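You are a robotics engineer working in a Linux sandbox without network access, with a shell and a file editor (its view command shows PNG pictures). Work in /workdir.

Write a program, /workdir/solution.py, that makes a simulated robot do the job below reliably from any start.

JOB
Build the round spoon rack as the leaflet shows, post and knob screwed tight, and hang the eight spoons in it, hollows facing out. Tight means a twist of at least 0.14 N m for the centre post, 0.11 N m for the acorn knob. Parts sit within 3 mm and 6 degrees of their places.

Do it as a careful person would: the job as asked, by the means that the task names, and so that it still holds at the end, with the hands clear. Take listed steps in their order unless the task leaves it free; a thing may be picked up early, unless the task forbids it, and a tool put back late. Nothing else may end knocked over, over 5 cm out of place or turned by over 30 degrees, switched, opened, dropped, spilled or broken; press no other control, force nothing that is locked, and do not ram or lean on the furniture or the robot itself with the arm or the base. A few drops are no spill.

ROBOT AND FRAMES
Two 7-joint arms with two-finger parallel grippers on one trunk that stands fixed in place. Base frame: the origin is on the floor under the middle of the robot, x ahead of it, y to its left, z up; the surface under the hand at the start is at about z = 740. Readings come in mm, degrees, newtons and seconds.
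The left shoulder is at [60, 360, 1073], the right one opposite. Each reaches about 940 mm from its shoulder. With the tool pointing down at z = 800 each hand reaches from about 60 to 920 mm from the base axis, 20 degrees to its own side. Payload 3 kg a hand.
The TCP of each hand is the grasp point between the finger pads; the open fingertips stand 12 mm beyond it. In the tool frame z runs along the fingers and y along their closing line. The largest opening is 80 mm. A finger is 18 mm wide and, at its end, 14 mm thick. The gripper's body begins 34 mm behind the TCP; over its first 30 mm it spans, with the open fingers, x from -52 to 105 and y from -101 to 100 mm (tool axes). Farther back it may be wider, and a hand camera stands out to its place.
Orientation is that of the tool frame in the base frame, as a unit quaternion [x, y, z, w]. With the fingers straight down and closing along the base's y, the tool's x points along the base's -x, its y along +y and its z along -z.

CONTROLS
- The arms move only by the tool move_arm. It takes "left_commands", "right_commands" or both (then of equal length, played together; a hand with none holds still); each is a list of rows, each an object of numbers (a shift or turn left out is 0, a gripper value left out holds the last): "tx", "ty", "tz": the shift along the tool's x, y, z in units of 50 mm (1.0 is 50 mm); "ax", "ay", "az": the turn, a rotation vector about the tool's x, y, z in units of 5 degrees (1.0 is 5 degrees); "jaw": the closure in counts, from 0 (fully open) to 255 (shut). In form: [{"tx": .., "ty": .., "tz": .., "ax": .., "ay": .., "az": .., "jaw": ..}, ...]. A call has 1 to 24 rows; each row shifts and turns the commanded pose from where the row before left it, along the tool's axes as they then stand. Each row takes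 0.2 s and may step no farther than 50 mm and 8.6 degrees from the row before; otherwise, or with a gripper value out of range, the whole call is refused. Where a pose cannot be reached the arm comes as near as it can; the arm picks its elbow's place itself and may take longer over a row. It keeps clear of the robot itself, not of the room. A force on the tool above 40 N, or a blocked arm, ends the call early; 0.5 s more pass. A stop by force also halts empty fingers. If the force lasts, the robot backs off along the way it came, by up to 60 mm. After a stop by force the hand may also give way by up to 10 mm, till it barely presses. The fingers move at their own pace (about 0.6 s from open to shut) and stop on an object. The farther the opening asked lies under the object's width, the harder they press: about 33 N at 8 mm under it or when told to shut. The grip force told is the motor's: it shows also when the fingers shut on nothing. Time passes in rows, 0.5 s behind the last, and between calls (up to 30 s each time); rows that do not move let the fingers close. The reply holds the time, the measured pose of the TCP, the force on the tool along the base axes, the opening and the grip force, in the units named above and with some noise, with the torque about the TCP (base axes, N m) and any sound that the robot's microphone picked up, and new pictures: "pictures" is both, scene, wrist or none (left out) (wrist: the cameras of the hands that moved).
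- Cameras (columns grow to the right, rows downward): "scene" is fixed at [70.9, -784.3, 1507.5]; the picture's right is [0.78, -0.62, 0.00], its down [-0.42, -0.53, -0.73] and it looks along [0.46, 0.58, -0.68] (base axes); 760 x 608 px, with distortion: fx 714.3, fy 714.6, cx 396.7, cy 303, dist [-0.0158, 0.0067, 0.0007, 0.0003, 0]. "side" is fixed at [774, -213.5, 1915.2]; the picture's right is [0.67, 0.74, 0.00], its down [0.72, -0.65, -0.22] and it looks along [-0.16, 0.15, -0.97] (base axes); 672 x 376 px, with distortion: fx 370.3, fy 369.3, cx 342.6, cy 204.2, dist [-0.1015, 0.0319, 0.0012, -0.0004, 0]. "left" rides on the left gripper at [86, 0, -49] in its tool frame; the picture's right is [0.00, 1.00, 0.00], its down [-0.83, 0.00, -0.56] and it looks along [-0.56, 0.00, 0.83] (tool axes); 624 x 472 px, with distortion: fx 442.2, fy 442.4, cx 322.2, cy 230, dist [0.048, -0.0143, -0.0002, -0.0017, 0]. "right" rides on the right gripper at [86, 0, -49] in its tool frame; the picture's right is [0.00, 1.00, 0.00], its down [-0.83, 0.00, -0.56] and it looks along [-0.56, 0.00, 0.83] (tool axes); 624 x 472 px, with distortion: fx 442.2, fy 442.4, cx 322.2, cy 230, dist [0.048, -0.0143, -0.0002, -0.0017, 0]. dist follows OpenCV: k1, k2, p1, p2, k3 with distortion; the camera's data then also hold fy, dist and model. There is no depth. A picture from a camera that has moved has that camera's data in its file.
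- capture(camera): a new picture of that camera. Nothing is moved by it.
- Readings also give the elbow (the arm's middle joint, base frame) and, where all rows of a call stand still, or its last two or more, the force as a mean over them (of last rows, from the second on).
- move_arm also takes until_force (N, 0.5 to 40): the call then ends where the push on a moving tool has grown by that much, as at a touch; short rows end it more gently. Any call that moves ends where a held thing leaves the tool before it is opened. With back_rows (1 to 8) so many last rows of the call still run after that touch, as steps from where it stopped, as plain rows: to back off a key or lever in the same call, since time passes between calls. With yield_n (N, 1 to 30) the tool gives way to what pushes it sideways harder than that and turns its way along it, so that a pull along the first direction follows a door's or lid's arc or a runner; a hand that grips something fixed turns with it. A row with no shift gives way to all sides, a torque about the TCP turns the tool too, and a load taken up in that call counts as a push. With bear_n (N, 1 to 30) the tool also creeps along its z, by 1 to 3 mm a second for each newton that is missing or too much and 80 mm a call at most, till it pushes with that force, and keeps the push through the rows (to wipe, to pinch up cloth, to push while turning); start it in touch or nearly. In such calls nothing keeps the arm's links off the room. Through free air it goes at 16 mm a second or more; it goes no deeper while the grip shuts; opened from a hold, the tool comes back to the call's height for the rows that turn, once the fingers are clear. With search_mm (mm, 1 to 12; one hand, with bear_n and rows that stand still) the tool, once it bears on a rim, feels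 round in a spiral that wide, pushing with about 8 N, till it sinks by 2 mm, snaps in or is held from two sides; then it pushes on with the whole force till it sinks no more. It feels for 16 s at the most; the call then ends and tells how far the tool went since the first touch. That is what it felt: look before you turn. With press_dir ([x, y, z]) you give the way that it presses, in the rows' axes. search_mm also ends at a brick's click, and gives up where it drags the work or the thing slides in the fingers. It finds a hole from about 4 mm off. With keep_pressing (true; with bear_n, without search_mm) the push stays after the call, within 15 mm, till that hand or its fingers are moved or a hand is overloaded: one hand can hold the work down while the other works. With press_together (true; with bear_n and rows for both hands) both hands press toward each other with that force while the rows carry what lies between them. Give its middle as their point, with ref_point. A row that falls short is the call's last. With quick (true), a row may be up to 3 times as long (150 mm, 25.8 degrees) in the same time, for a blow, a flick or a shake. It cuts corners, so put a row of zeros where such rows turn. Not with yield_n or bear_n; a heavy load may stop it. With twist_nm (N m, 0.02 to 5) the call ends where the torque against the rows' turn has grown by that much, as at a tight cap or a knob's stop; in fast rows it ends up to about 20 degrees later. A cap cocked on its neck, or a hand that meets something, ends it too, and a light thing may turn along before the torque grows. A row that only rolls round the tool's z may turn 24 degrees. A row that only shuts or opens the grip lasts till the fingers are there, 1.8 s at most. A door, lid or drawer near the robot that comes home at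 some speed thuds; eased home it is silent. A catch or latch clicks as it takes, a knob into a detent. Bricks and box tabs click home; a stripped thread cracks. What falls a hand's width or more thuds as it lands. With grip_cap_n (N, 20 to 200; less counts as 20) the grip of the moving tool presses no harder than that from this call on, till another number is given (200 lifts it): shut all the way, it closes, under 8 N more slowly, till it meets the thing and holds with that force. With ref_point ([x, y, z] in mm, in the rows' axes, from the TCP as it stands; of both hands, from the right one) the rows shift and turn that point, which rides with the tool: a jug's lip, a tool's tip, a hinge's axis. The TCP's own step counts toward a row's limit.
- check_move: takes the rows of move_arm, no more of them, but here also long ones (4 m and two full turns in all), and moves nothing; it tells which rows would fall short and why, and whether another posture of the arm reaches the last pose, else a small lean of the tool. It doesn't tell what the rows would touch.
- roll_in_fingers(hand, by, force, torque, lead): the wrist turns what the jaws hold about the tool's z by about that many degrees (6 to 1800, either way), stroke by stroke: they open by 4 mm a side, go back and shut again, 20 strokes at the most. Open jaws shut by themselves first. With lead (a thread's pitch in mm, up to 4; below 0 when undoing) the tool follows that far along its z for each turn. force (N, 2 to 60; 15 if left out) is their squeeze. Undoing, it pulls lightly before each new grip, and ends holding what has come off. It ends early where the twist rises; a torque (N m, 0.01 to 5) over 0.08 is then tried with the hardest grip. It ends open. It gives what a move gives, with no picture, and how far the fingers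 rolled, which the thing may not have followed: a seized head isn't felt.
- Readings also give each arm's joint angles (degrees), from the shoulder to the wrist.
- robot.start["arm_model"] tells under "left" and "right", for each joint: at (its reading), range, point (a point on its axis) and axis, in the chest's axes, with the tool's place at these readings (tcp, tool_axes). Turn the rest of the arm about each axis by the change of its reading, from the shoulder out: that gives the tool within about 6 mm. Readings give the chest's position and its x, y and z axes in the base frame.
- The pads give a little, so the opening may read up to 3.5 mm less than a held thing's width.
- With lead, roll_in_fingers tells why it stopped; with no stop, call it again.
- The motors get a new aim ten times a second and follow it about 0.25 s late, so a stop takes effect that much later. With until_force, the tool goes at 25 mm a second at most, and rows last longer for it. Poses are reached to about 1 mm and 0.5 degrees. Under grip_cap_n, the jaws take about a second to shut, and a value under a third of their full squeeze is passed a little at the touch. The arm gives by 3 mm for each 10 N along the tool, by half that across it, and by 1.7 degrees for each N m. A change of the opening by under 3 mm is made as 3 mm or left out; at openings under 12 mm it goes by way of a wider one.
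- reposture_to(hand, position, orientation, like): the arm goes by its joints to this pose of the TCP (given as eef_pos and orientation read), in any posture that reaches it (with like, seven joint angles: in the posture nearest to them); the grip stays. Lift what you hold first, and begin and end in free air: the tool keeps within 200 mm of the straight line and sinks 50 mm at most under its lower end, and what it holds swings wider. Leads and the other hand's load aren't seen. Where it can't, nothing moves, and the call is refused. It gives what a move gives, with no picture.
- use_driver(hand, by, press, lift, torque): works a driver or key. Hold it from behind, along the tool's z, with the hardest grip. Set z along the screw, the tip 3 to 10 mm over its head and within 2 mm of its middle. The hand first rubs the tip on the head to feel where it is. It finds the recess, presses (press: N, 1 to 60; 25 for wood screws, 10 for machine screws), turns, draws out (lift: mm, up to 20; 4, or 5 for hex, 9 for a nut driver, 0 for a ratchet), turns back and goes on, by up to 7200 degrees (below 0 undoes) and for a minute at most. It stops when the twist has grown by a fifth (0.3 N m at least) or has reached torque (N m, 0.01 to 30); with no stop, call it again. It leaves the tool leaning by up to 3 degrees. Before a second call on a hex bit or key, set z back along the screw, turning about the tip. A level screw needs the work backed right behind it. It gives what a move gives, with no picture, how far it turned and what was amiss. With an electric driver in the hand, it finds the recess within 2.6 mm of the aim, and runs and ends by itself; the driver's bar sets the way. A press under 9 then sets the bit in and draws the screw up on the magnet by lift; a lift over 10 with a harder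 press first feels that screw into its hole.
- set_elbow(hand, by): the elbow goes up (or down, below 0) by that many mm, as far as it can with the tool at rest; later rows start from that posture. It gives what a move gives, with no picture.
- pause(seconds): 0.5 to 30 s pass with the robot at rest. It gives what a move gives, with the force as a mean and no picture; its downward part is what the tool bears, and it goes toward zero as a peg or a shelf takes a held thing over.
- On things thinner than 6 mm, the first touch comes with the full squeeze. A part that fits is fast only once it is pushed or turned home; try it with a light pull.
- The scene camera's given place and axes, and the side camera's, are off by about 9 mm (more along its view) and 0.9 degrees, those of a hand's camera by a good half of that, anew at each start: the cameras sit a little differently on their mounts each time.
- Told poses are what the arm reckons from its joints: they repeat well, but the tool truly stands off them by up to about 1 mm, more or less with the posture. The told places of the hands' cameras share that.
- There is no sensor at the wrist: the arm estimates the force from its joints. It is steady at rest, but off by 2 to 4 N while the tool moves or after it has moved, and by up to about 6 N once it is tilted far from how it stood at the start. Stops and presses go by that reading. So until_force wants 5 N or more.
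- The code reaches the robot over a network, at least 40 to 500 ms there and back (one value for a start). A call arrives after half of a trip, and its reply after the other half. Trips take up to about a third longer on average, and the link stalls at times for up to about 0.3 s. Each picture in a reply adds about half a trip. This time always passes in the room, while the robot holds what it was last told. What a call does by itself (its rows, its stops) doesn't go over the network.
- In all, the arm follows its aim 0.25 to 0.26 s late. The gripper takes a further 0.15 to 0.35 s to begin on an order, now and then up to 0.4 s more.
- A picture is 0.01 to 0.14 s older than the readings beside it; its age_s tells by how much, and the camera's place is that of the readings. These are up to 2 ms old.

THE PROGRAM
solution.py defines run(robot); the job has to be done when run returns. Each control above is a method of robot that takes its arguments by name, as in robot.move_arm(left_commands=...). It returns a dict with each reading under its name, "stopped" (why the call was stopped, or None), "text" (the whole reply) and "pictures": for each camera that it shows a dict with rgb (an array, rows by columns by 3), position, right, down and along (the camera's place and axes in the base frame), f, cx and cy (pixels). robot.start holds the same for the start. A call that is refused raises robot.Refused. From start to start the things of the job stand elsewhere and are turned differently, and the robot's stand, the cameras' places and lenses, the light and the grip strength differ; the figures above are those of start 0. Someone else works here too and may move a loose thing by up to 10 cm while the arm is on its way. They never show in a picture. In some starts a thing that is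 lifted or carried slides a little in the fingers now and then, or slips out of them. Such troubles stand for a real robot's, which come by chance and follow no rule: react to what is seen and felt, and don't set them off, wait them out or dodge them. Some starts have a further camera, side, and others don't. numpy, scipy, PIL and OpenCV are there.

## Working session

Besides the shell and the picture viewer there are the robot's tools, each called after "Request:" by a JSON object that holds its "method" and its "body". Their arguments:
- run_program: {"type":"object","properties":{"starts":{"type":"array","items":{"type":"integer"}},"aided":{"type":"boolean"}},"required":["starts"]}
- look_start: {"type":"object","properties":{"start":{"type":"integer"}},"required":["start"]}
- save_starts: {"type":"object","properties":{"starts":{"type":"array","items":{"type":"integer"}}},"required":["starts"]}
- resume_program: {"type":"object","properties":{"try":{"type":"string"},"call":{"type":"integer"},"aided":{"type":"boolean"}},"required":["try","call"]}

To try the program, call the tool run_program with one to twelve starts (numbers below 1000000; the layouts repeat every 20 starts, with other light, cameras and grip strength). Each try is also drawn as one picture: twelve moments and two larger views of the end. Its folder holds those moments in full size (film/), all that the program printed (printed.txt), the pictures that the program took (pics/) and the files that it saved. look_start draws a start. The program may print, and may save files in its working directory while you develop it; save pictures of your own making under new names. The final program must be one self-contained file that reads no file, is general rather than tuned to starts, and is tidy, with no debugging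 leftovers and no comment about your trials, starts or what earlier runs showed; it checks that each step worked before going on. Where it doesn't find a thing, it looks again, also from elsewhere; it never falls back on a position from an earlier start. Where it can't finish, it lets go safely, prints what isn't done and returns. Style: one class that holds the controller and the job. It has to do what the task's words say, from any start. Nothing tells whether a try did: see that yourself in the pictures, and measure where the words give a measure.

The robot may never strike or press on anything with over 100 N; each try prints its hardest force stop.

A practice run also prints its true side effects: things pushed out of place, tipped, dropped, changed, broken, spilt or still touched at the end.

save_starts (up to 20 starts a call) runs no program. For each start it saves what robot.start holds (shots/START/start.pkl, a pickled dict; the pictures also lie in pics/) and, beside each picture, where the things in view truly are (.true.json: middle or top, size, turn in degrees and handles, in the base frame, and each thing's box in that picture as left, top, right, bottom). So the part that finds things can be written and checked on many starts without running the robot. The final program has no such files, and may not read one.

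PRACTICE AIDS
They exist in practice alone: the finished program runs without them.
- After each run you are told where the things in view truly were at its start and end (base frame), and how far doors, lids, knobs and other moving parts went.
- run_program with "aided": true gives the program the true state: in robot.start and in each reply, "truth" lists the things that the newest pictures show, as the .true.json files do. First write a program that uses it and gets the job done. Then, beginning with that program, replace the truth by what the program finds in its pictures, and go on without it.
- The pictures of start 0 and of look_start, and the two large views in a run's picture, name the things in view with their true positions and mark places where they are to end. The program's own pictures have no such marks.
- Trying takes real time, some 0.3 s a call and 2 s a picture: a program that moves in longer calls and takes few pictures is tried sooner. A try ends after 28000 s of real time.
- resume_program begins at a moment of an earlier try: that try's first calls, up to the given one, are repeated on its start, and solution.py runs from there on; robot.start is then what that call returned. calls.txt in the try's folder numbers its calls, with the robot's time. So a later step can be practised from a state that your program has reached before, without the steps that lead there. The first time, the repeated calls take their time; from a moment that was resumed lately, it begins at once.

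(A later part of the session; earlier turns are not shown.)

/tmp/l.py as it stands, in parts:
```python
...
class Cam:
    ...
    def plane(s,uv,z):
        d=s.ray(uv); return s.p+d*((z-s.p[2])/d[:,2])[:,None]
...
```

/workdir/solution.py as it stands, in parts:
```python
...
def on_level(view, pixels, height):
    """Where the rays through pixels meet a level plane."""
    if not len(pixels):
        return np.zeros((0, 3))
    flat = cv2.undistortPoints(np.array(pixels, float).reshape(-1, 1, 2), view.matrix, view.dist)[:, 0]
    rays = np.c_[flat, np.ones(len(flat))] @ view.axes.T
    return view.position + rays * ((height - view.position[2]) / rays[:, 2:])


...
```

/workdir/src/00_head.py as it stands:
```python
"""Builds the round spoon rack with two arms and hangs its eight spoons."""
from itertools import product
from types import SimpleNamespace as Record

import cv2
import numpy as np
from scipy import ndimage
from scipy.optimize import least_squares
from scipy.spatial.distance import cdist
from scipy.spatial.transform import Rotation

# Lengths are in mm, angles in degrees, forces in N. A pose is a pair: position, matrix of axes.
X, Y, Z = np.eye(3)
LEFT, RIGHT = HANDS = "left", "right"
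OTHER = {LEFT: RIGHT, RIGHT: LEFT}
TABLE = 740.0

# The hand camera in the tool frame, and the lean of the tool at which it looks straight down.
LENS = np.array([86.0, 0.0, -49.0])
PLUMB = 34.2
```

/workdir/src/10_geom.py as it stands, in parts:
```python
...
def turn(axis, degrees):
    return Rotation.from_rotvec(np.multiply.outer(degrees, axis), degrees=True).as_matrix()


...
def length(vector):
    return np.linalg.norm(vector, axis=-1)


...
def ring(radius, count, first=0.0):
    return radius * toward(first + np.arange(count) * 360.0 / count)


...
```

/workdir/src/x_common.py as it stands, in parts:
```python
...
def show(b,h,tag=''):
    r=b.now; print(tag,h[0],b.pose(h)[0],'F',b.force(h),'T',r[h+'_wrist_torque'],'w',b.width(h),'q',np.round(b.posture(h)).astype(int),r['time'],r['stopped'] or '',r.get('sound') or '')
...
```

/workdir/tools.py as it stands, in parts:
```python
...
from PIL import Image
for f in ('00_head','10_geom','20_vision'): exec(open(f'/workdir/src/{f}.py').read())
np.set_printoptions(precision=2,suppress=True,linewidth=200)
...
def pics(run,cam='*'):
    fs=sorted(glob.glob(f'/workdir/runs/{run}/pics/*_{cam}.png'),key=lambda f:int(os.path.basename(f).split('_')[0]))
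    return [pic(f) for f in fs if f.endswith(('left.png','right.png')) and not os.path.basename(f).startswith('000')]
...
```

View /workdir/v/a.png

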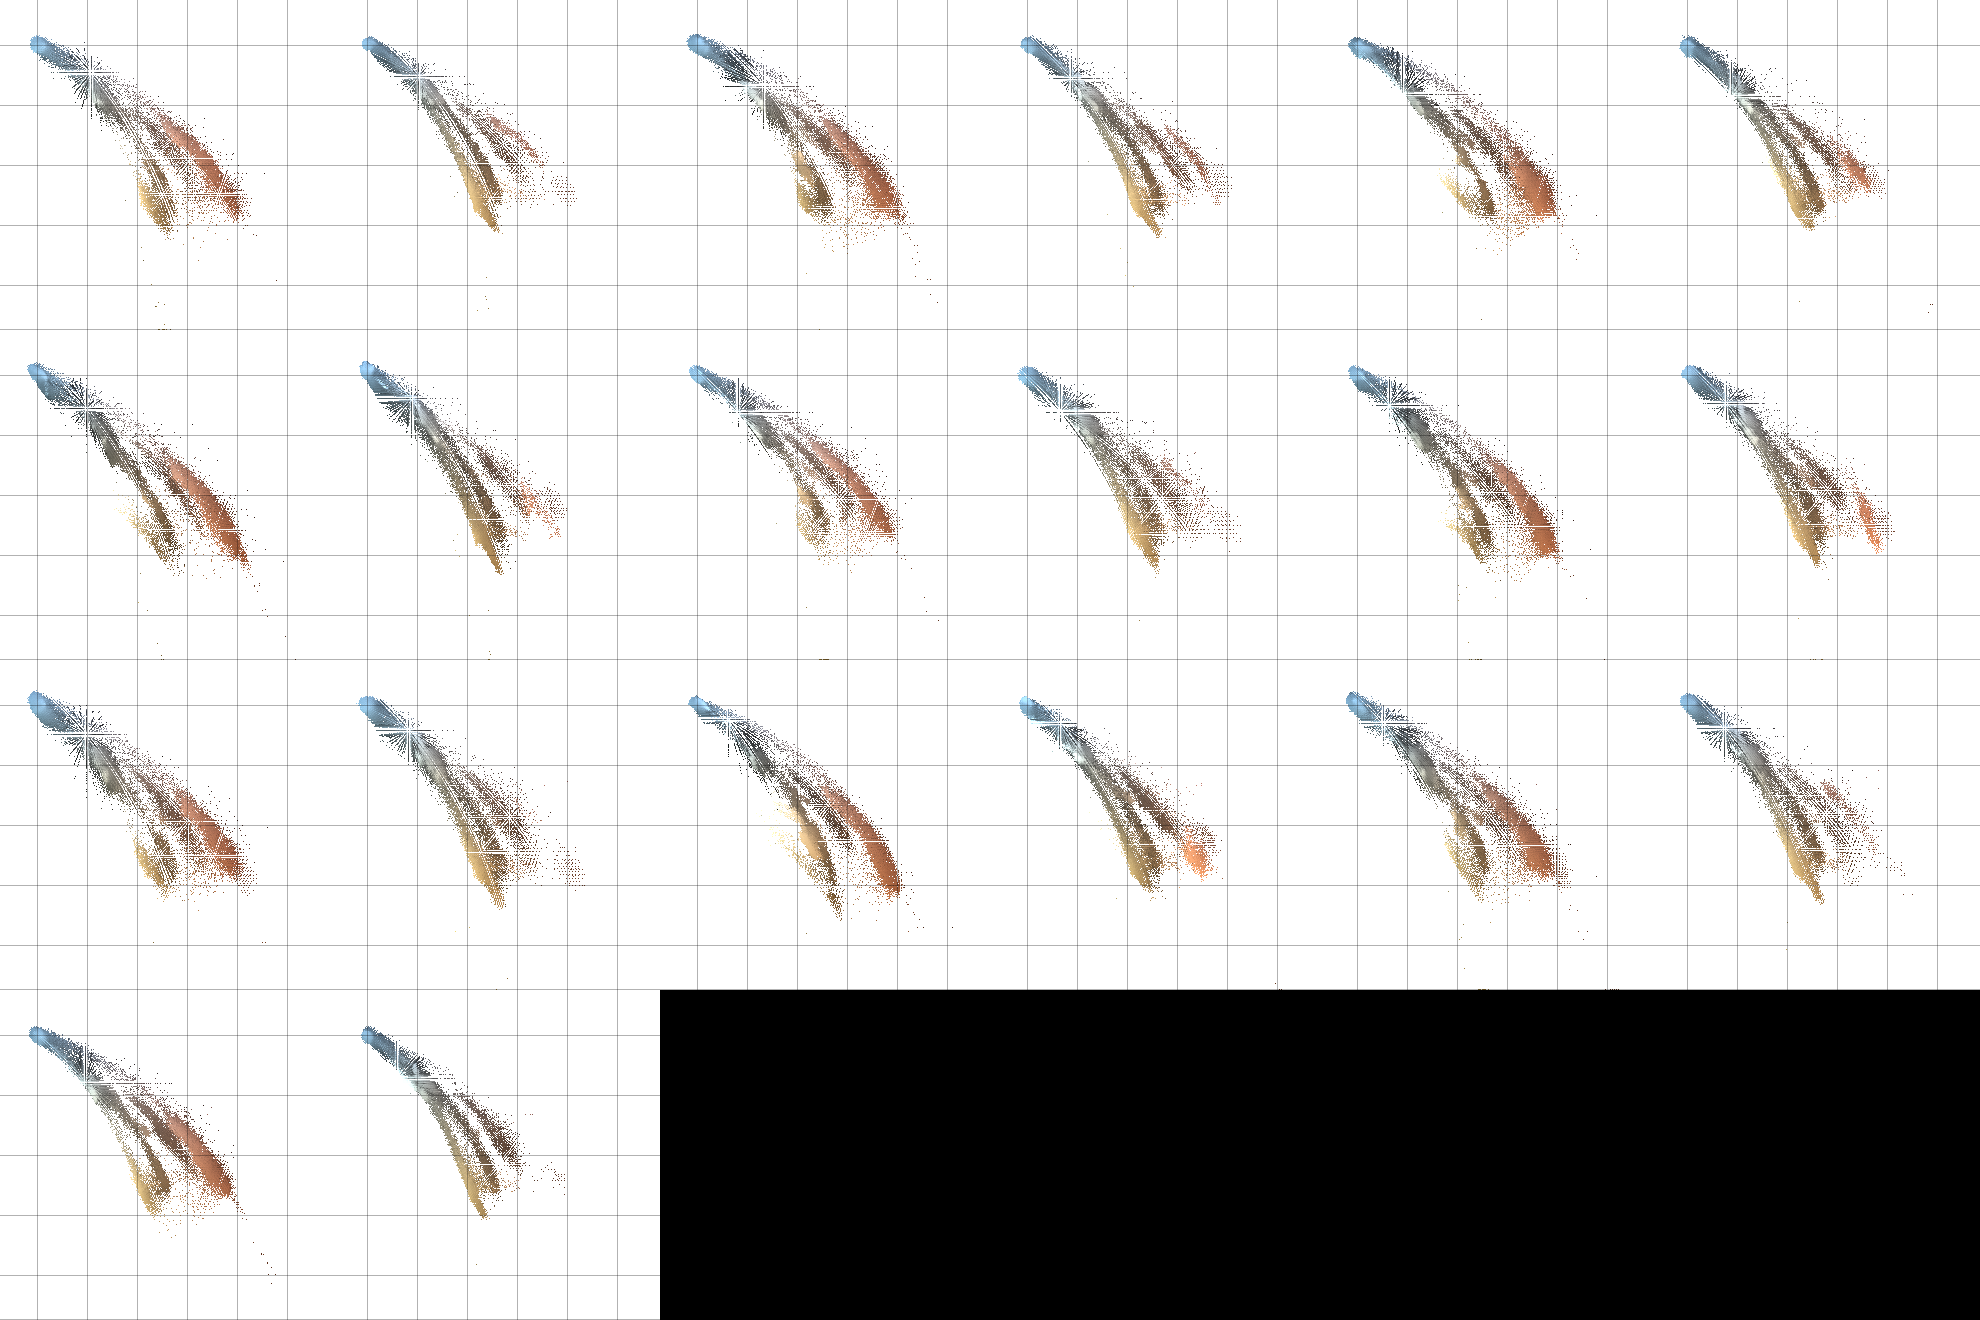

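```bash
cd /workdir; cat > src/15_parts.py <<'E'


# ---------------------------------------------------------------- the parts, each with z along its axis

def turned(*profile):
    """Convex pieces of a turned part from (height, radius) pairs."""
    rings = [ring(radius, 48 if radius > 20 else 24) + height * Z for height, radius in profile]
    return [np.r_[low, high] for low, high in zip(rings, rings[1:])]


def brick(xs, ys, zs):
    return np.array(list(product(xs, ys, zs)), float)


def part(name, pieces, shade, marks=(), mark=None):
    """Marks are small spots of another hue; mark gives the way the hue differs and their radius."""
    return Record(name=name, pieces=pieces, shade=shade, marks=np.reshape(marks, (-1, 3)), mark=mark)


NAIL, DIAMOND = (-1, 2.2), (1, 2.1)
HALF_SPINDLE = [(0, 2.5), (1.5, 3.5), (10, 3.5), (10, 6.5), (13, 6.5), (17, 4.8), (28, 6.2), (33, 5), (36, 6.5)]
BOWL = np.concatenate([ring(1, 32) @ np.array([[0, 18, 0], [0, 0, 28], [0, 0, 0]]) * size + [depth, 0, 128.5]
                       for depth, size in ((3, 1), (0, 0.96), (-4, 0.78), (-7, 0.4))])

FOOT = part("foot", turned((0, 65), (6, 65), (30, 18), (118, 18), (120, 21.5), (125, 21.5)), "red")
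WHEEL = part("wheel", turned((0, 96), (12, 96)), "red",
             np.r_[ring(32, 16), ring(66, 16), ring(82, 8, 22.5)] + 12 * Z, NAIL)
CROWN = part("crown", turned((0, 61), (10, 61)), "red", ring(32, 16) + 10 * Z, NAIL)
POST = part("post", turned((0, 14), (13, 14), (17.5, 10.8), (23, 13), (29, 10.8), (33, 14), (43, 14),
                           (43, 3.7), (73, 3.7)), "wood")
KNOB = part("knob", turned((0, 14), (15, 14), (18, 8), (23, 11.3), (27, 12), (32, 10), (41, 2)), "wood")
SPINDLE = part("spindle", turned(*HALF_SPINDLE, *[(76 - z, r) for z, r in HALF_SPINDLE[::-1]]), "pale")
# A spoon's origin is the end of its handle, and its hollow faces along x.
SPOON = part("spoon", [brick((-3, 3), (-5.5, 5.5), (0, 102)), brick((-5, 5), (-9, 9), (91.5, 97)), BOWL], "pale",
             [(3, 0, z) for z in (26, 38, 50, 62)], DIAMOND)
BLOCK = part("block", [brick((-82, 82), (-40, 40), (0, 16))], "wood")
LEAFLET = part("leaflet", [brick((0, 3), (-195, 195), (0, 310)) @ turn(Y, 22).T], "paper")
E
cat > src/20_vision.py <<'E'


# ---------------------------------------------------------------- pictures

def ramp(value, low, high):
    return np.clip((value - low) / (high - low), 0, 1)


def table_colour(pictures):
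    """The colour of the table top: the bluest large area of the pictures."""
    colours = np.concatenate([cv2.blur(p["rgb"], (5, 5))[::6, ::6].reshape(-1, 3) for p in pictures]) + 4.0
    blueness = colours[:, 2] / colours[:, 0]
    return np.median(colours[blueness > np.percentile(blueness, 60)], 0)


def place_camera(picture, mount):
    """The camera of a picture; mount (shift and turn in its own axes) corrects the told place."""
    axes = Rotation.from_matrix(np.array([picture["right"], picture["down"], picture["along"]]).T).as_matrix()
    matrix = np.array([[picture["f"], 0, picture["cx"]], [0, picture["fy"], picture["cy"]], [0, 0, 1]])
    return Record(picture=picture, matrix=matrix, dist=np.array(picture["dist"], float),
                  position=picture["position"] + axes @ mount[:3], axes=axes @ turn(mount[3:], 1))


def read_view(picture, mount, table):
    """A camera with its picture's colours, taken against the table's, down to the fingertips."""
    view = place_camera(picture, mount)
    told = place_camera(picture, np.zeros(6))
    tool = told.axes @ np.array([Y, -X, Z]) @ turn(Y, PLUMB)
    rows = int(project(view, told.position + tool @ ([9, 0, 12] - LENS))[1]) - 6
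    colour = ((cv2.GaussianBlur(picture["rgb"].astype(np.float32), (0, 0), 0.8) + 4) / table)[:rows]
    bare = colour[..., 0] < 1.17 * colour[..., 2]
    if bare.mean() > 0.15:
        colour /= np.median(colour[bare][::7], 0)
    red, green, blue = np.log(colour).transpose(2, 0, 1)
    wood, hue = ramp(red - blue, 0.5, 0.7), red - 2 * green + blue
    view.colour = colour.astype(np.float32)
    view.shades = {name: shade.astype(np.float32) for name, shade in dict(
        wood=wood, red=wood * ramp(hue, 0.02, 0.1), pale=wood * ramp(hue, 0.15, 0.05) * ramp(red, -0.15, 0.15),
        table=ramp(red - blue, 0.3, 0.15), paper=ramp(red - blue, 0.15, 0.3)).items()}
    return view


def project(view, points):
    local = (points - view.position) @ view.axes
    x, y = np.moveaxis(local[..., :2] / np.maximum(local[..., 2:], 1), -1, 0)
    k1, k2, p1, p2, _ = view.dist
    r2 = np.minimum(x * x + y * y, 2)
    swell = 1 + k1 * r2 + k2 * r2 * r2
    bent = np.stack([x * swell + 2 * p1 * x * y + p2 * (r2 + 2 * x * x),
                     y * swell + 2 * p2 * x * y + p1 * (r2 + 2 * y * y)], -1)
    return bent * np.diag(view.matrix)[:2] + view.matrix[:2, 2]


def on_level(view, pixels, height):
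    """Where the rays through pixels meet a level plane."""
    if not len(pixels):
        return np.zeros((0, 3))
    flat = cv2.undistortPoints(np.array(pixels, float).reshape(-1, 1, 2), view.matrix, view.dist)[:, 0]
    rays = np.c_[flat, np.ones(len(flat))] @ view.axes.T
    return view.position + rays * ((height - view.position[2]) / rays[:, 2:])


def pixels_per_mm(view, points):
    return view.matrix[0, 0] / np.maximum((points - view.position) @ view.axes[:, 2], 30)


def in_sight(view, pixels, margin=3):
    return np.all((pixels >= margin) & (pixels < np.array(view.colour.shape[1::-1]) - margin), -1)


def sample(image, pixels):
    grid = np.float32(pixels).reshape(len(pixels), -1, 2)
    values = cv2.remap(image, grid, None, cv2.INTER_LINEAR, borderMode=cv2.BORDER_REPLICATE)
    return values.reshape(pixels.shape[:-1] + image.shape[2:])


def placed(points, pose):
    return points @ pose[1].T + pose[0]


def disc(radius):
    return cv2.getStructuringElement(cv2.MORPH_ELLIPSE, (2 * int(radius) + 1,) * 2)


# ---------------------------------------------------------------- finding parts

def level_maps(views, height, middle, reach, cell):
    """The shades as on a level plane, each cell from the view that sees it most steeply."""
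    steps = [np.arange(-extent, extent + cell, cell) for extent in np.broadcast_to(reach, 2)]
    places = np.stack(np.broadcast_arrays(middle[0] + steps[0][:, None], middle[1] + steps[1], height), -1)
    slant = np.full(places.shape[:2], 1.5)
    maps = {name: np.zeros(slant.shape, np.float32) for name in views[0].shades}
    for view in views:
        pixels = project(view, places)
        own = length((places - view.position)[..., :2]) / abs(view.position[2] - height)
        better = in_sight(view, pixels) & (own < slant)
        slant[better] = own[better]
        for name, shade in view.shades.items():
            maps[name][better] = sample(shade, pixels)[better]
    return places, maps


def candidates(shape, views, rests, middle, reach, count=3, cell=2.0):
    """The best places (score, pose) for a part around the middle; rests are the (height, axes) it may lie in."""
    level = rests[0][0] + (np.concatenate(shape.pieces) @ rests[0][1][2]).mean() * (shape is not FOOT and shape is not LEAFLET)
    size = int(max(length((piece @ rests[0][1].T)[:, :2]).max() for piece in shape.pieces) / cell) + 6
    places, maps = level_maps(views, level, middle, np.add(reach, size * cell), cell)
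    own = maps[shape.shade]
    around = maps["table"] + 0.6 * np.maximum(maps["wood"] - own, 0)
    scores = []
    for _, axes in rests:
        inside = np.zeros((2 * size + 1,) * 2, np.uint8)
        for piece in shape.pieces:
            corners = np.int32(16 * ((piece @ axes.T)[:, 1::-1] / cell + size))
            cv2.fillConvexPoly(inside, cv2.convexHull(corners), 1, shift=4)
        band = cv2.dilate(inside, disc(3)) - inside
        inside -= cv2.erode(inside, disc(8))
        scores.append(sum(cv2.matchTemplate(shade, np.float32(mask) / mask.sum(), cv2.TM_CCORR)
                          for shade, mask in ((own, inside), (around, band))) - 1)
    scores, places, found = np.array(scores), places[size:-size, size:-size], []
    centres = np.array([(axes @ np.concatenate(shape.pieces).mean(0))[:2] for _, axes in rests])
    for _ in range(count):
        rest, row, column = np.unravel_index(scores.argmax(), scores.shape)
        found.append((scores[rest, row, column], (np.r_[places[row, column, :2], rests[rest][0]], rests[rest][1])))
        for other, centre in enumerate(centres):
            scores[other][length(places[..., :2] + centre - centres[rest] - places[row, column, :2]) < 24] = -1
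    return found


def spots(view, mark, scale):
    """Pixels of the spots that look like a mark at so many pixels a mm."""
    sign, radius = mark[0], mark[1] * scale
    colour = cv2.GaussianBlur(view.colour, (0, 0), max(0.4, radius / 5))
    hue = sign * (colour @ np.float32([1, -2, 1])) / cv2.GaussianBlur(colour.mean(2), (0, 0), 2 * radius)
    lift = cv2.morphologyEx(hue, cv2.MORPH_TOPHAT, disc(1.7 * radius + 1))
    peak = cv2.dilate(lift, disc(2 * radius))
    mask = ndimage.binary_fill_holes((lift > 0.45 * peak) & (peak > 0.2))
    _, _, stats, centres = cv2.connectedComponentsWithStats(np.uint8(mask))
    wide, high, area = stats[:, 2:].T
    fitting = (area > 0.6 * radius ** 2) & (area < 9 * radius ** 2) & (area > 0.42 * wide * high)
    return centres[fitting & in_sight(view, centres, 1.3 * radius)]


def nail_pattern(shape, view, height, near, within):
    """The level pose of a wheel that most of the nails in a view agree on, or None."""
    top = np.r_[near[:2], height + shape.marks[0, 2]]
    seen = on_level(view, spots(view, shape.mark, pixels_per_mm(view, top)), top[2])[:, :2]
    best = 5, None
    for heading in np.arange(0, 45, 1.5):
        votes = (seen[:, None] - (shape.marks @ turn(Z, heading).T)[:, :2]).reshape(-1, 2)
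        votes = votes[length(votes - near[:2]) < within]
        if len(votes):
            backing = cKDTree(votes).query_ball_point(votes, 2.2, return_length=True)
            if backing.max() > best[0]:
                best = backing.max(), (np.r_[votes[backing.argmax()], height], turn(Z, heading))
    return best[1]


def mark_ties(shape, pose, view, gate):
    """Marks of the part, and the pixels of spots within the gate (mm) of where they should show."""
    points = placed(shape.marks, pose)
    pixels, scale = project(view, points), pixels_per_mm(view, points)
    shown = in_sight(view, pixels, 4)
    seen = spots(view, shape.mark, np.median(scale[shown])) if shown.any() else []
    if not len(seen):
        return np.zeros((0, 3)), np.zeros((0, 2))
    gaps = cdist(pixels, seen)
    tied = shown & (gaps.min(1) < gate * scale + 0.5) & (gaps.argmin(0)[gaps.argmin(1)] == np.arange(len(pixels)))
    return shape.marks[tied], seen[gaps.argmin(1)[tied]]


def outline(shape, pose, view):
    """Points of the part that lie on its outline in a view, with their pixels and outward normals."""
    found, walls = [], []
    for piece in shape.pieces:
        pixels = project(view, placed(piece, pose))
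        order = cv2.convexHull(np.float32(pixels), returnPoints=False)[:, 0]
        sides = np.roll(pixels[order], -1, 0) - pixels[order]
        normals = sides[:, ::-1] * [1, -1] / (length(sides)[:, None] + 1e-9)
        walls.append((normals, (normals * pixels[order]).sum(1)))
        ends = np.r_[0, np.cumsum(length(sides))]
        side, share = np.divmod(np.interp(np.arange(1, min(ends[-1], 6000), 3), ends, np.arange(len(ends))), 1)
        side, share = side.astype(int), share[:, None]
        found.append(np.c_[piece[order[side]] * (1 - share) + piece[np.roll(order, -1)[side]] * share, normals[side]])
    points, normals = np.hsplit(np.concatenate(found), [3])
    pixels = project(view, placed(points, pose))
    keep = in_sight(view, pixels, 5)
    for wall, offset in walls:
        keep &= ((pixels + normals) @ wall.T > offset).any(1)
    return points[keep], pixels[keep], normals[keep]


def edge_ties(shape, pose, view, gate):
    """Outline points with their normals and the pixel of the part's edge within the gate (mm) of each."""
    points, pixels, normals = outline(shape, pose, view)
    if not len(points):
        return points, normals, pixels, np.zeros(0)
    reach = max(2.5, gate * np.median(pixels_per_mm(view, placed(points, pose))))
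    steps = np.arange(-reach - 2, reach + 2.1, 0.5)
    across = pixels[:, None] + normals[:, None] * steps[:, None]
    colour, shade = sample(view.colour, across), sample(view.shades[shape.shade], across)
    change = (colour[:, 5:-3] - colour[:, 3:-5]) / colour.mean((1, 2), keepdims=True)
    change = length(change - 0.7 * change.mean(2, keepdims=True))
    likely = change * (0.2 + shade[:, :-8]) * (1.2 - shade[:, 8:]) / (1 + (steps[4:-4] / reach) ** 2)
    best = steps[4:-4][likely.argmax(1)]
    weight = (change * (np.abs(steps[4:-4] - best[:, None]) < 1.6)) ** 2 + 1e-12
    offset = (weight * steps[4:-4]).sum(1) / weight.sum(1)
    return points, normals, pixels + normals * offset[:, None], ramp(likely.max(1), 0.01, 0.05)


def fit(shape, pose, views, play, frame=np.eye(3), gate=4.0, edges=True):
    """Moves a pose till the part's marks and outline lie on those in the views.

    play tells how far it may be off, as shifts and turns along the frame's axes. Gives the pose,
    the number of marks that were met and the share of the outline that was.
    """
    def moved(change):
        return pose[0] + frame @ (change[:3] * play[:3]), turn(frame @ (change[3:] * play[3:]), 1) @ pose[1]

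    def misses(change):
        at = moved(change)
        return ([project(view, placed(points, at)) - pixels for view, points, pixels in marks],
                [((project(view, placed(points, at)) - pixels) * normals).sum(1)
                 for view, points, normals, pixels, _ in lines])

    def residuals(change):
        mark_misses, line_misses = misses(change)
        return np.concatenate([miss.ravel() for miss in mark_misses] + [0.3 * change] +
                              [miss * line[4] * 0.5 for miss, line in zip(line_misses, lines)])

    play, change = np.array(play, float), np.zeros(6)
    for width in (gate, gate / 2, min(gate / 2, 1.5), 1.0):
        marks = [(view, *mark_ties(shape, moved(change), view, width)) for view in views if shape.mark]
        lines = [(view, *edge_ties(shape, moved(change), view, width)) for view in views if edges]
        change = least_squares(residuals, change, loss="cauchy", f_scale=0.4 * width, max_nfev=15).x
    mark_misses, line_misses = misses(change)
    met = [line[4] * (np.abs(miss) < 0.8 + 0.25 * pixels_per_mm(line[0], pose[0])) for miss, line in zip(line_misses, lines)]
    met = np.concatenate(met + [[0]])
    return Record(pose=moved(change), marks=sum((length(miss) < 2).sum() for miss in mark_misses),
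                  outline=met.mean())
E
sed -i 's/^from scipy.spatial.distance import cdist/from scipy.spatial import cKDTree\nfrom scipy.spatial.distance import cdist/' src/00_head.py
sed -i "s/('00_head','10_geom','20_vision')/('00_head','10_geom','15_parts','20_vision')/" tools.py
cat >> tools.py <<'E'
def draw(view,items,S=1,crop=None,gamma=1):
    im=cv2.resize(np.clip(255*(view.picture['rgb']/255.)**gamma,0,255).astype(np.uint8),None,fx=S,fy=S,interpolation=cv2.INTER_CUBIC)
    for shape,pose in items:
        _,px,_=outline(shape,pose,view)
        for p in px: cv2.circle(im,tuple(((p*S+(S-1)/2)*16).astype(int)),8 if S<3 else 16,(0,255,0),-1,cv2.LINE_AA,4)
        for p in project(view,placed(shape.marks,pose)):
            if abs(p).max()<3000: cv2.circle(im,tuple(((p*S+(S-1)/2)*16).astype(int)),16,(0,255,255),-1,cv2.LINE_AA,4)
    if crop is not None:
        c=np.concatenate([outline(sh,po,view)[1] for sh,po in items]); 
        if len(c):
            lo=np.maximum(0,(c.min(0)-crop)*S).astype(int); hi=((c.max(0)+crop)*S).astype(int); im=im[lo[1]:hi[1],lo[0]:hi[0]]
    return im
D0={'right':np.r_[2.02,-1.39,15.85,0.116,-0.984,0.32],'left':np.r_[2.69,-1.22,6.38,-0.3,-0.29,0.31]}
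def lying(height,step=10): return [(height,turn(Z,h)@turn(Y,90)) for h in range(0,360,step)]
E
cat > /tmp/t.py <<'E'
exec(open('/workdir/tools.py').read())
ims=[]
for s in map(int,sys.argv[1:]):
    P=pics(f'019_start{s}'); T=[table_colour(P[:4])]*4+[table_colour(P[4:])]*4
    t=time.time(); V=[read_view(p,np.zeros(6),c) for p,c in zip(P,T)]
    items=[]; out=[]
    for sh,rests,n,cell in ((WHEEL,[(740,np.eye(3))],2,3),(CROWN,[(740,np.eye(3))],3,3),(FOOT,[(740,np.eye(3))],3,3),(POST,lying(754),2,2),(KNOB,lying(754,15),3,2),
            (BLOCK,[(740,turn(Z,h)) for h in range(0,180,6)],2,3),(SPOON,[(758,turn(Z,h)@turn(Y,90)@turn(Z,180)) for h in range(0,360,5)],9,2),(LEAFLET,[(740,turn(Z,h)) for h in range(-40,41,4)],1,4)):
        t=time.time(); C=candidates(sh,V,rests,[560,-100],[380,680],n,cell)
        print(s,sh.name,round(time.time()-t,1),[(round(float(c[0]),2),c[1][0][:2].astype(int).tolist()) for c in C])
        items+=[(sh,c[1]) for c in C[:8 if sh is SPOON else 2 if sh is FOOT else 1]]
    pl,maps=level_maps(V,750,[560,-100],[420,720],2)
    im=np.dstack([maps['red']+maps['pale'],maps['pale']+0.4*maps['paper'],maps['table']*.7+0.4*maps['paper']])*220; im=np.clip(im,0,255).astype(np.uint8).copy()
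    for sh,po in items:
        for pc in sh.pieces: cv2.polylines(im,[cv2.convexHull(np.int32(((placed(pc,po)-pl[0,0])/2)[:,1::-1]))],True,(0,255,255),1)
    ims.append(im)
grid(ims,2,sc=1.3)
E
python3 /tmp/t.py 100 101 103 106
```

```text
Traceback (most recent call last):
  File "/tmp/t.py", line 9, in <module>
    t=time.time(); C=candidates(sh,V,rests,[560,-100],[380,680],n,cell)
                     ~~~~~~~~~~^^^^^^^^^^^^^^^^^^^^^^^^^^^^^^^^^^^^^^^^
  File "<string>", line 118, in candidates
  File "<string>", line 118, in <genexpr>
cv2.error: OpenCV(4.12.0) /io/opencv/modules/imgproc/src/templmatch.cpp:1168: error: (-215:Assertion failed) (depth == CV_8U || depth == CV_32F) && type == _templ.type() && _img.dims() <= 2 in function 'matchTemplate'
```

View /workdir/v/a.png

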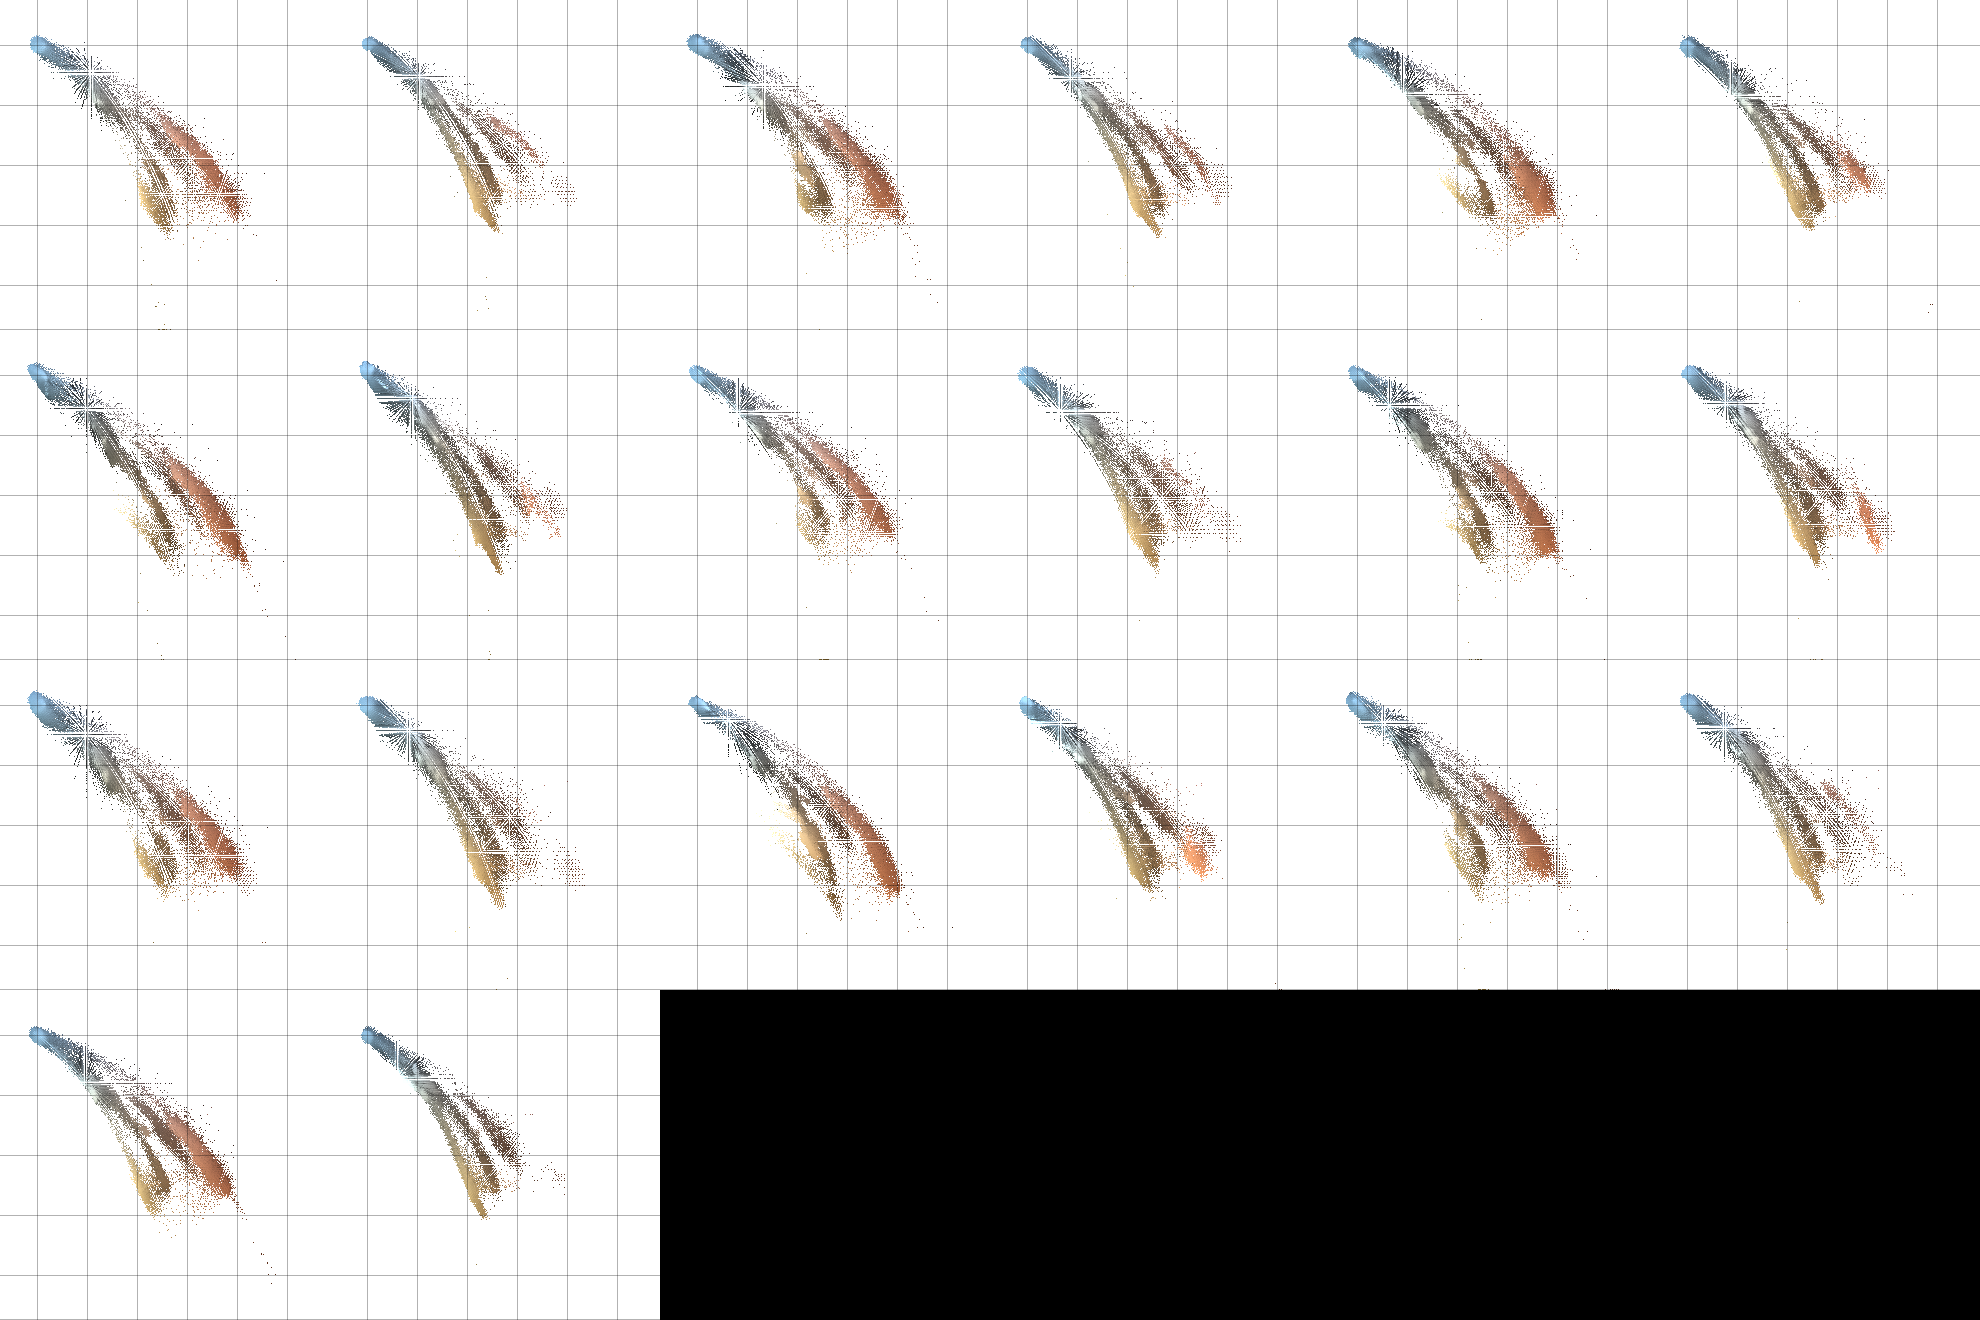

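```bash
cd /workdir && ls && cat mk.sh && cat src/00_head.py src/10_geom.py
```

```text
ba0.py
lib1.py
lib2.py
mk.sh
montage.py
old
pics
pk.py
rect.py
runs
shots
solution.py
src
start0
tools.py
v
#!/bin/sh
cd /workdir/src; cat "$@" > ../solution.py
"""Builds the round spoon rack with two arms and hangs its eight spoons."""
from itertools import product
from types import SimpleNamespace as Record

import cv2
import numpy as np
from scipy import ndimage
from scipy.optimize import least_squares
from scipy.spatial import cKDTree
from scipy.spatial.distance import cdist
from scipy.spatial.transform import Rotation

# Lengths are in mm, angles in degrees, forces in N. A pose is a pair: position, matrix of axes.
X, Y, Z = np.eye(3)
LEFT, RIGHT = HANDS = "left", "right"
OTHER = {LEFT: RIGHT, RIGHT: LEFT}
TABLE = 740.0

# The hand camera in the tool frame, and the lean of the tool at which it looks straight down.
LENS = np.array([86.0, 0.0, -49.0])
PLUMB = 34.2


# ---------------------------------------------------------------- geometry and the arms

def turn(axis, degrees):
    return Rotation.from_rotvec(np.multiply.outer(degrees, axis), degrees=True).as_matrix()


def unit(vector):
    return vector / np.linalg.norm(vector, axis=-1, keepdims=True)


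def length(vector):
    return np.linalg.norm(vector, axis=-1)


def toward(heading):
    return turn(Z, heading)[..., 0]


def heading_of(vector):
    return np.degrees(np.arctan2(vector[..., 1], vector[..., 0]))


def wrapped(angle, period=360.0):
    return (angle + period / 2) % period - period / 2


def ring(radius, count, first=0.0):
    return radius * toward(first + np.arange(count) * 360.0 / count)


def facing(heading, lean=0.0):
    """Tool axes with the fingers down and the camera looking toward the heading.

    A lean of PLUMB points the camera straight down, one of -90 the fingers along the heading.
    """
    return turn(Z, heading) @ turn(Y, lean) @ np.diag([-1.0, 1.0, -1.0])


def viewpoint(target, distance, heading, lean):
    """The tool pose at which the hand camera has the target in the middle of its picture."""
    axes = facing(heading, lean)
    return target - axes @ (LENS + distance * turn(Y, -PLUMB) @ Z), axes


def read_arm(start, hand):
    """The arm's joints in the base frame, with balls (link, centre, radius) that cover it."""
    model = start["arm_model"][hand]
    chest, frame = np.array(start["chest position"]), np.array(start["chest axes"])
    point, axis = np.array(model["point"]) @ frame + chest, unit(np.array(model["axis"]) @ frame)
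    tcp = np.array(model["tcp"]) @ frame + chest
    tool = Rotation.from_matrix((np.array(model["tool_axes"]) @ frame).T).as_matrix()
    fore = axis[4] * np.sign(axis[4] @ (point[4] - point[3]))
    balls = [(2, point[1] + share * (point[2] - point[1]), 70) for share in (0.5, 0.75, 1)]
    balls += [(4, point[4] - back * fore, 62) for back in (384, 320, 260, 200)]
    for side in (-1, 1):
        balls.append((2, point[3] + side * 45 * axis[3], 65))
        balls += [(4, point[4] - back * fore + side * out * axis[5], radius)
                  for back, out, radius in ((150, 45, 55), (80, 72, 50), (0, 72, 58))]
    balls.append((5, point[4], 55))
    balls += [(5, tcp - back * tool[:, 2], 50) for back in (190, 240)]
    across = np.linspace(-82, 82, 9)
    hand_balls = [(0, y, -55, 22) for y in across] + [(x, y, -78, 22) for x in (-10, 10) for y in across]
    hand_balls += [(0, 0, -130, 48), (0, -62, -128, 32), (0, 62, -128, 32), (-36, 0, -58, 22), (-36, 0, -80, 22),
                   (93, 0, -59, 21), (68, 0, -80, 12), (46, 0, -97, 12)]
    balls += [(6, tcp + tool @ ball[:3], ball[3]) for ball in hand_balls]
    link, centre, radius = map(np.array, zip(*balls))
    low, high = np.array(model["range"]).T
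    return Record(at=np.array(model["at"]), low=low, high=high, point=point, axis=axis, tcp=tcp, tool=tool,
                  link=link, centre=centre, radius=radius)


def link_moves(arm, postures):
    """How each of the seven links is turned and shifted in each posture, against the model."""
    axes, shift, moves = np.eye(3), np.zeros(3), []
    for joint in range(7):
        step = turn(arm.axis[joint], postures[:, joint] - arm.at[joint])
        shift = shift + (axes @ (arm.point[joint] - step @ arm.point[joint])[..., None])[..., 0]
        axes = axes @ step
        moves.append((axes, shift))
    return (np.stack(part, 1) for part in zip(*moves))


def tool_poses(arm, postures):
    axes, shift = link_moves(arm, postures)
    return axes[:, 6] @ arm.tcp + shift[:, 6], axes[:, 6] @ arm.tool


def body_balls(arm, postures, extra=()):
    """Centres (posture, ball, xyz) and radii of the arm's balls and of more in the tool frame."""
    extra = np.reshape(extra, (-1, 4))
    link = np.r_[arm.link, np.full(len(extra), 6)]
    centre = np.r_[arm.centre, arm.tcp + extra[:, :3] @ arm.tool.T]
    axes, shift = link_moves(arm, postures)
    return (axes[:, link] @ centre[..., None])[..., 0] + shift[:, link], np.r_[arm.radius, extra[:, 3]]


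def solve_postures(arm, positions, orientations, postures, steps, ease=0.0):
    """Damped least squares from the given postures; ease draws the joints off their limits."""
    middle, half = (arm.low + arm.high) / 2, (arm.high - arm.low) / 2
    for step in range(steps + 1):
        axes, shift = link_moves(arm, postures)
        tcp = axes[:, 6] @ arm.tcp + shift[:, 6]
        twist = Rotation.from_matrix(orientations @ (axes[:, 6] @ arm.tool).swapaxes(1, 2)).as_rotvec()
        error = np.c_[(positions - tcp) / 300, twist]
        if step == steps:
            return postures, 300 * length(error)
        joints = (axes @ arm.axis[..., None])[..., 0]
        levers = tcp[:, None] - (axes @ arm.point[..., None])[..., 0] - shift
        gain = np.concatenate([np.cross(joints, levers) / 300, joints], 2)
        inverse = gain @ np.linalg.inv(gain.swapaxes(1, 2) @ gain + 1e-3 * np.eye(6))
        change = inverse @ error[..., None]
        if ease and step < steps - 6:
            used = (postures - middle) / half
            wish = -ease * (3 * used ** 7 + 0.15 * used * [1, 0, 1, 0, 1, 0, 0])[..., None]
            change += wish - inverse @ (gain.swapaxes(1, 2) @ wish)
        change *= np.minimum(1, 0.4 / (np.abs(change).max(1, keepdims=True) + 1e-9))
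        postures = np.clip(postures + np.degrees(change[..., 0]), arm.low, arm.high)


def box(centre, half, axes=np.eye(3), rounding=0.0):
    return Record(centre=np.array(centre, float), half=np.array(half, float), axes=axes, rounding=rounding)


def drum(place, radius, bottom, top):
    return box([place[0], place[1], (bottom + top) / 2], [0, 0, (top - bottom) / 2], rounding=radius)


def distance_to(solid, points):
    beyond = np.abs((points - solid.centre) @ solid.axes) - solid.half
    around = length(np.maximum(beyond[..., :2], 0)) - solid.rounding
    return np.hypot(np.maximum(around, 0), np.maximum(beyond[..., 2], 0))
```

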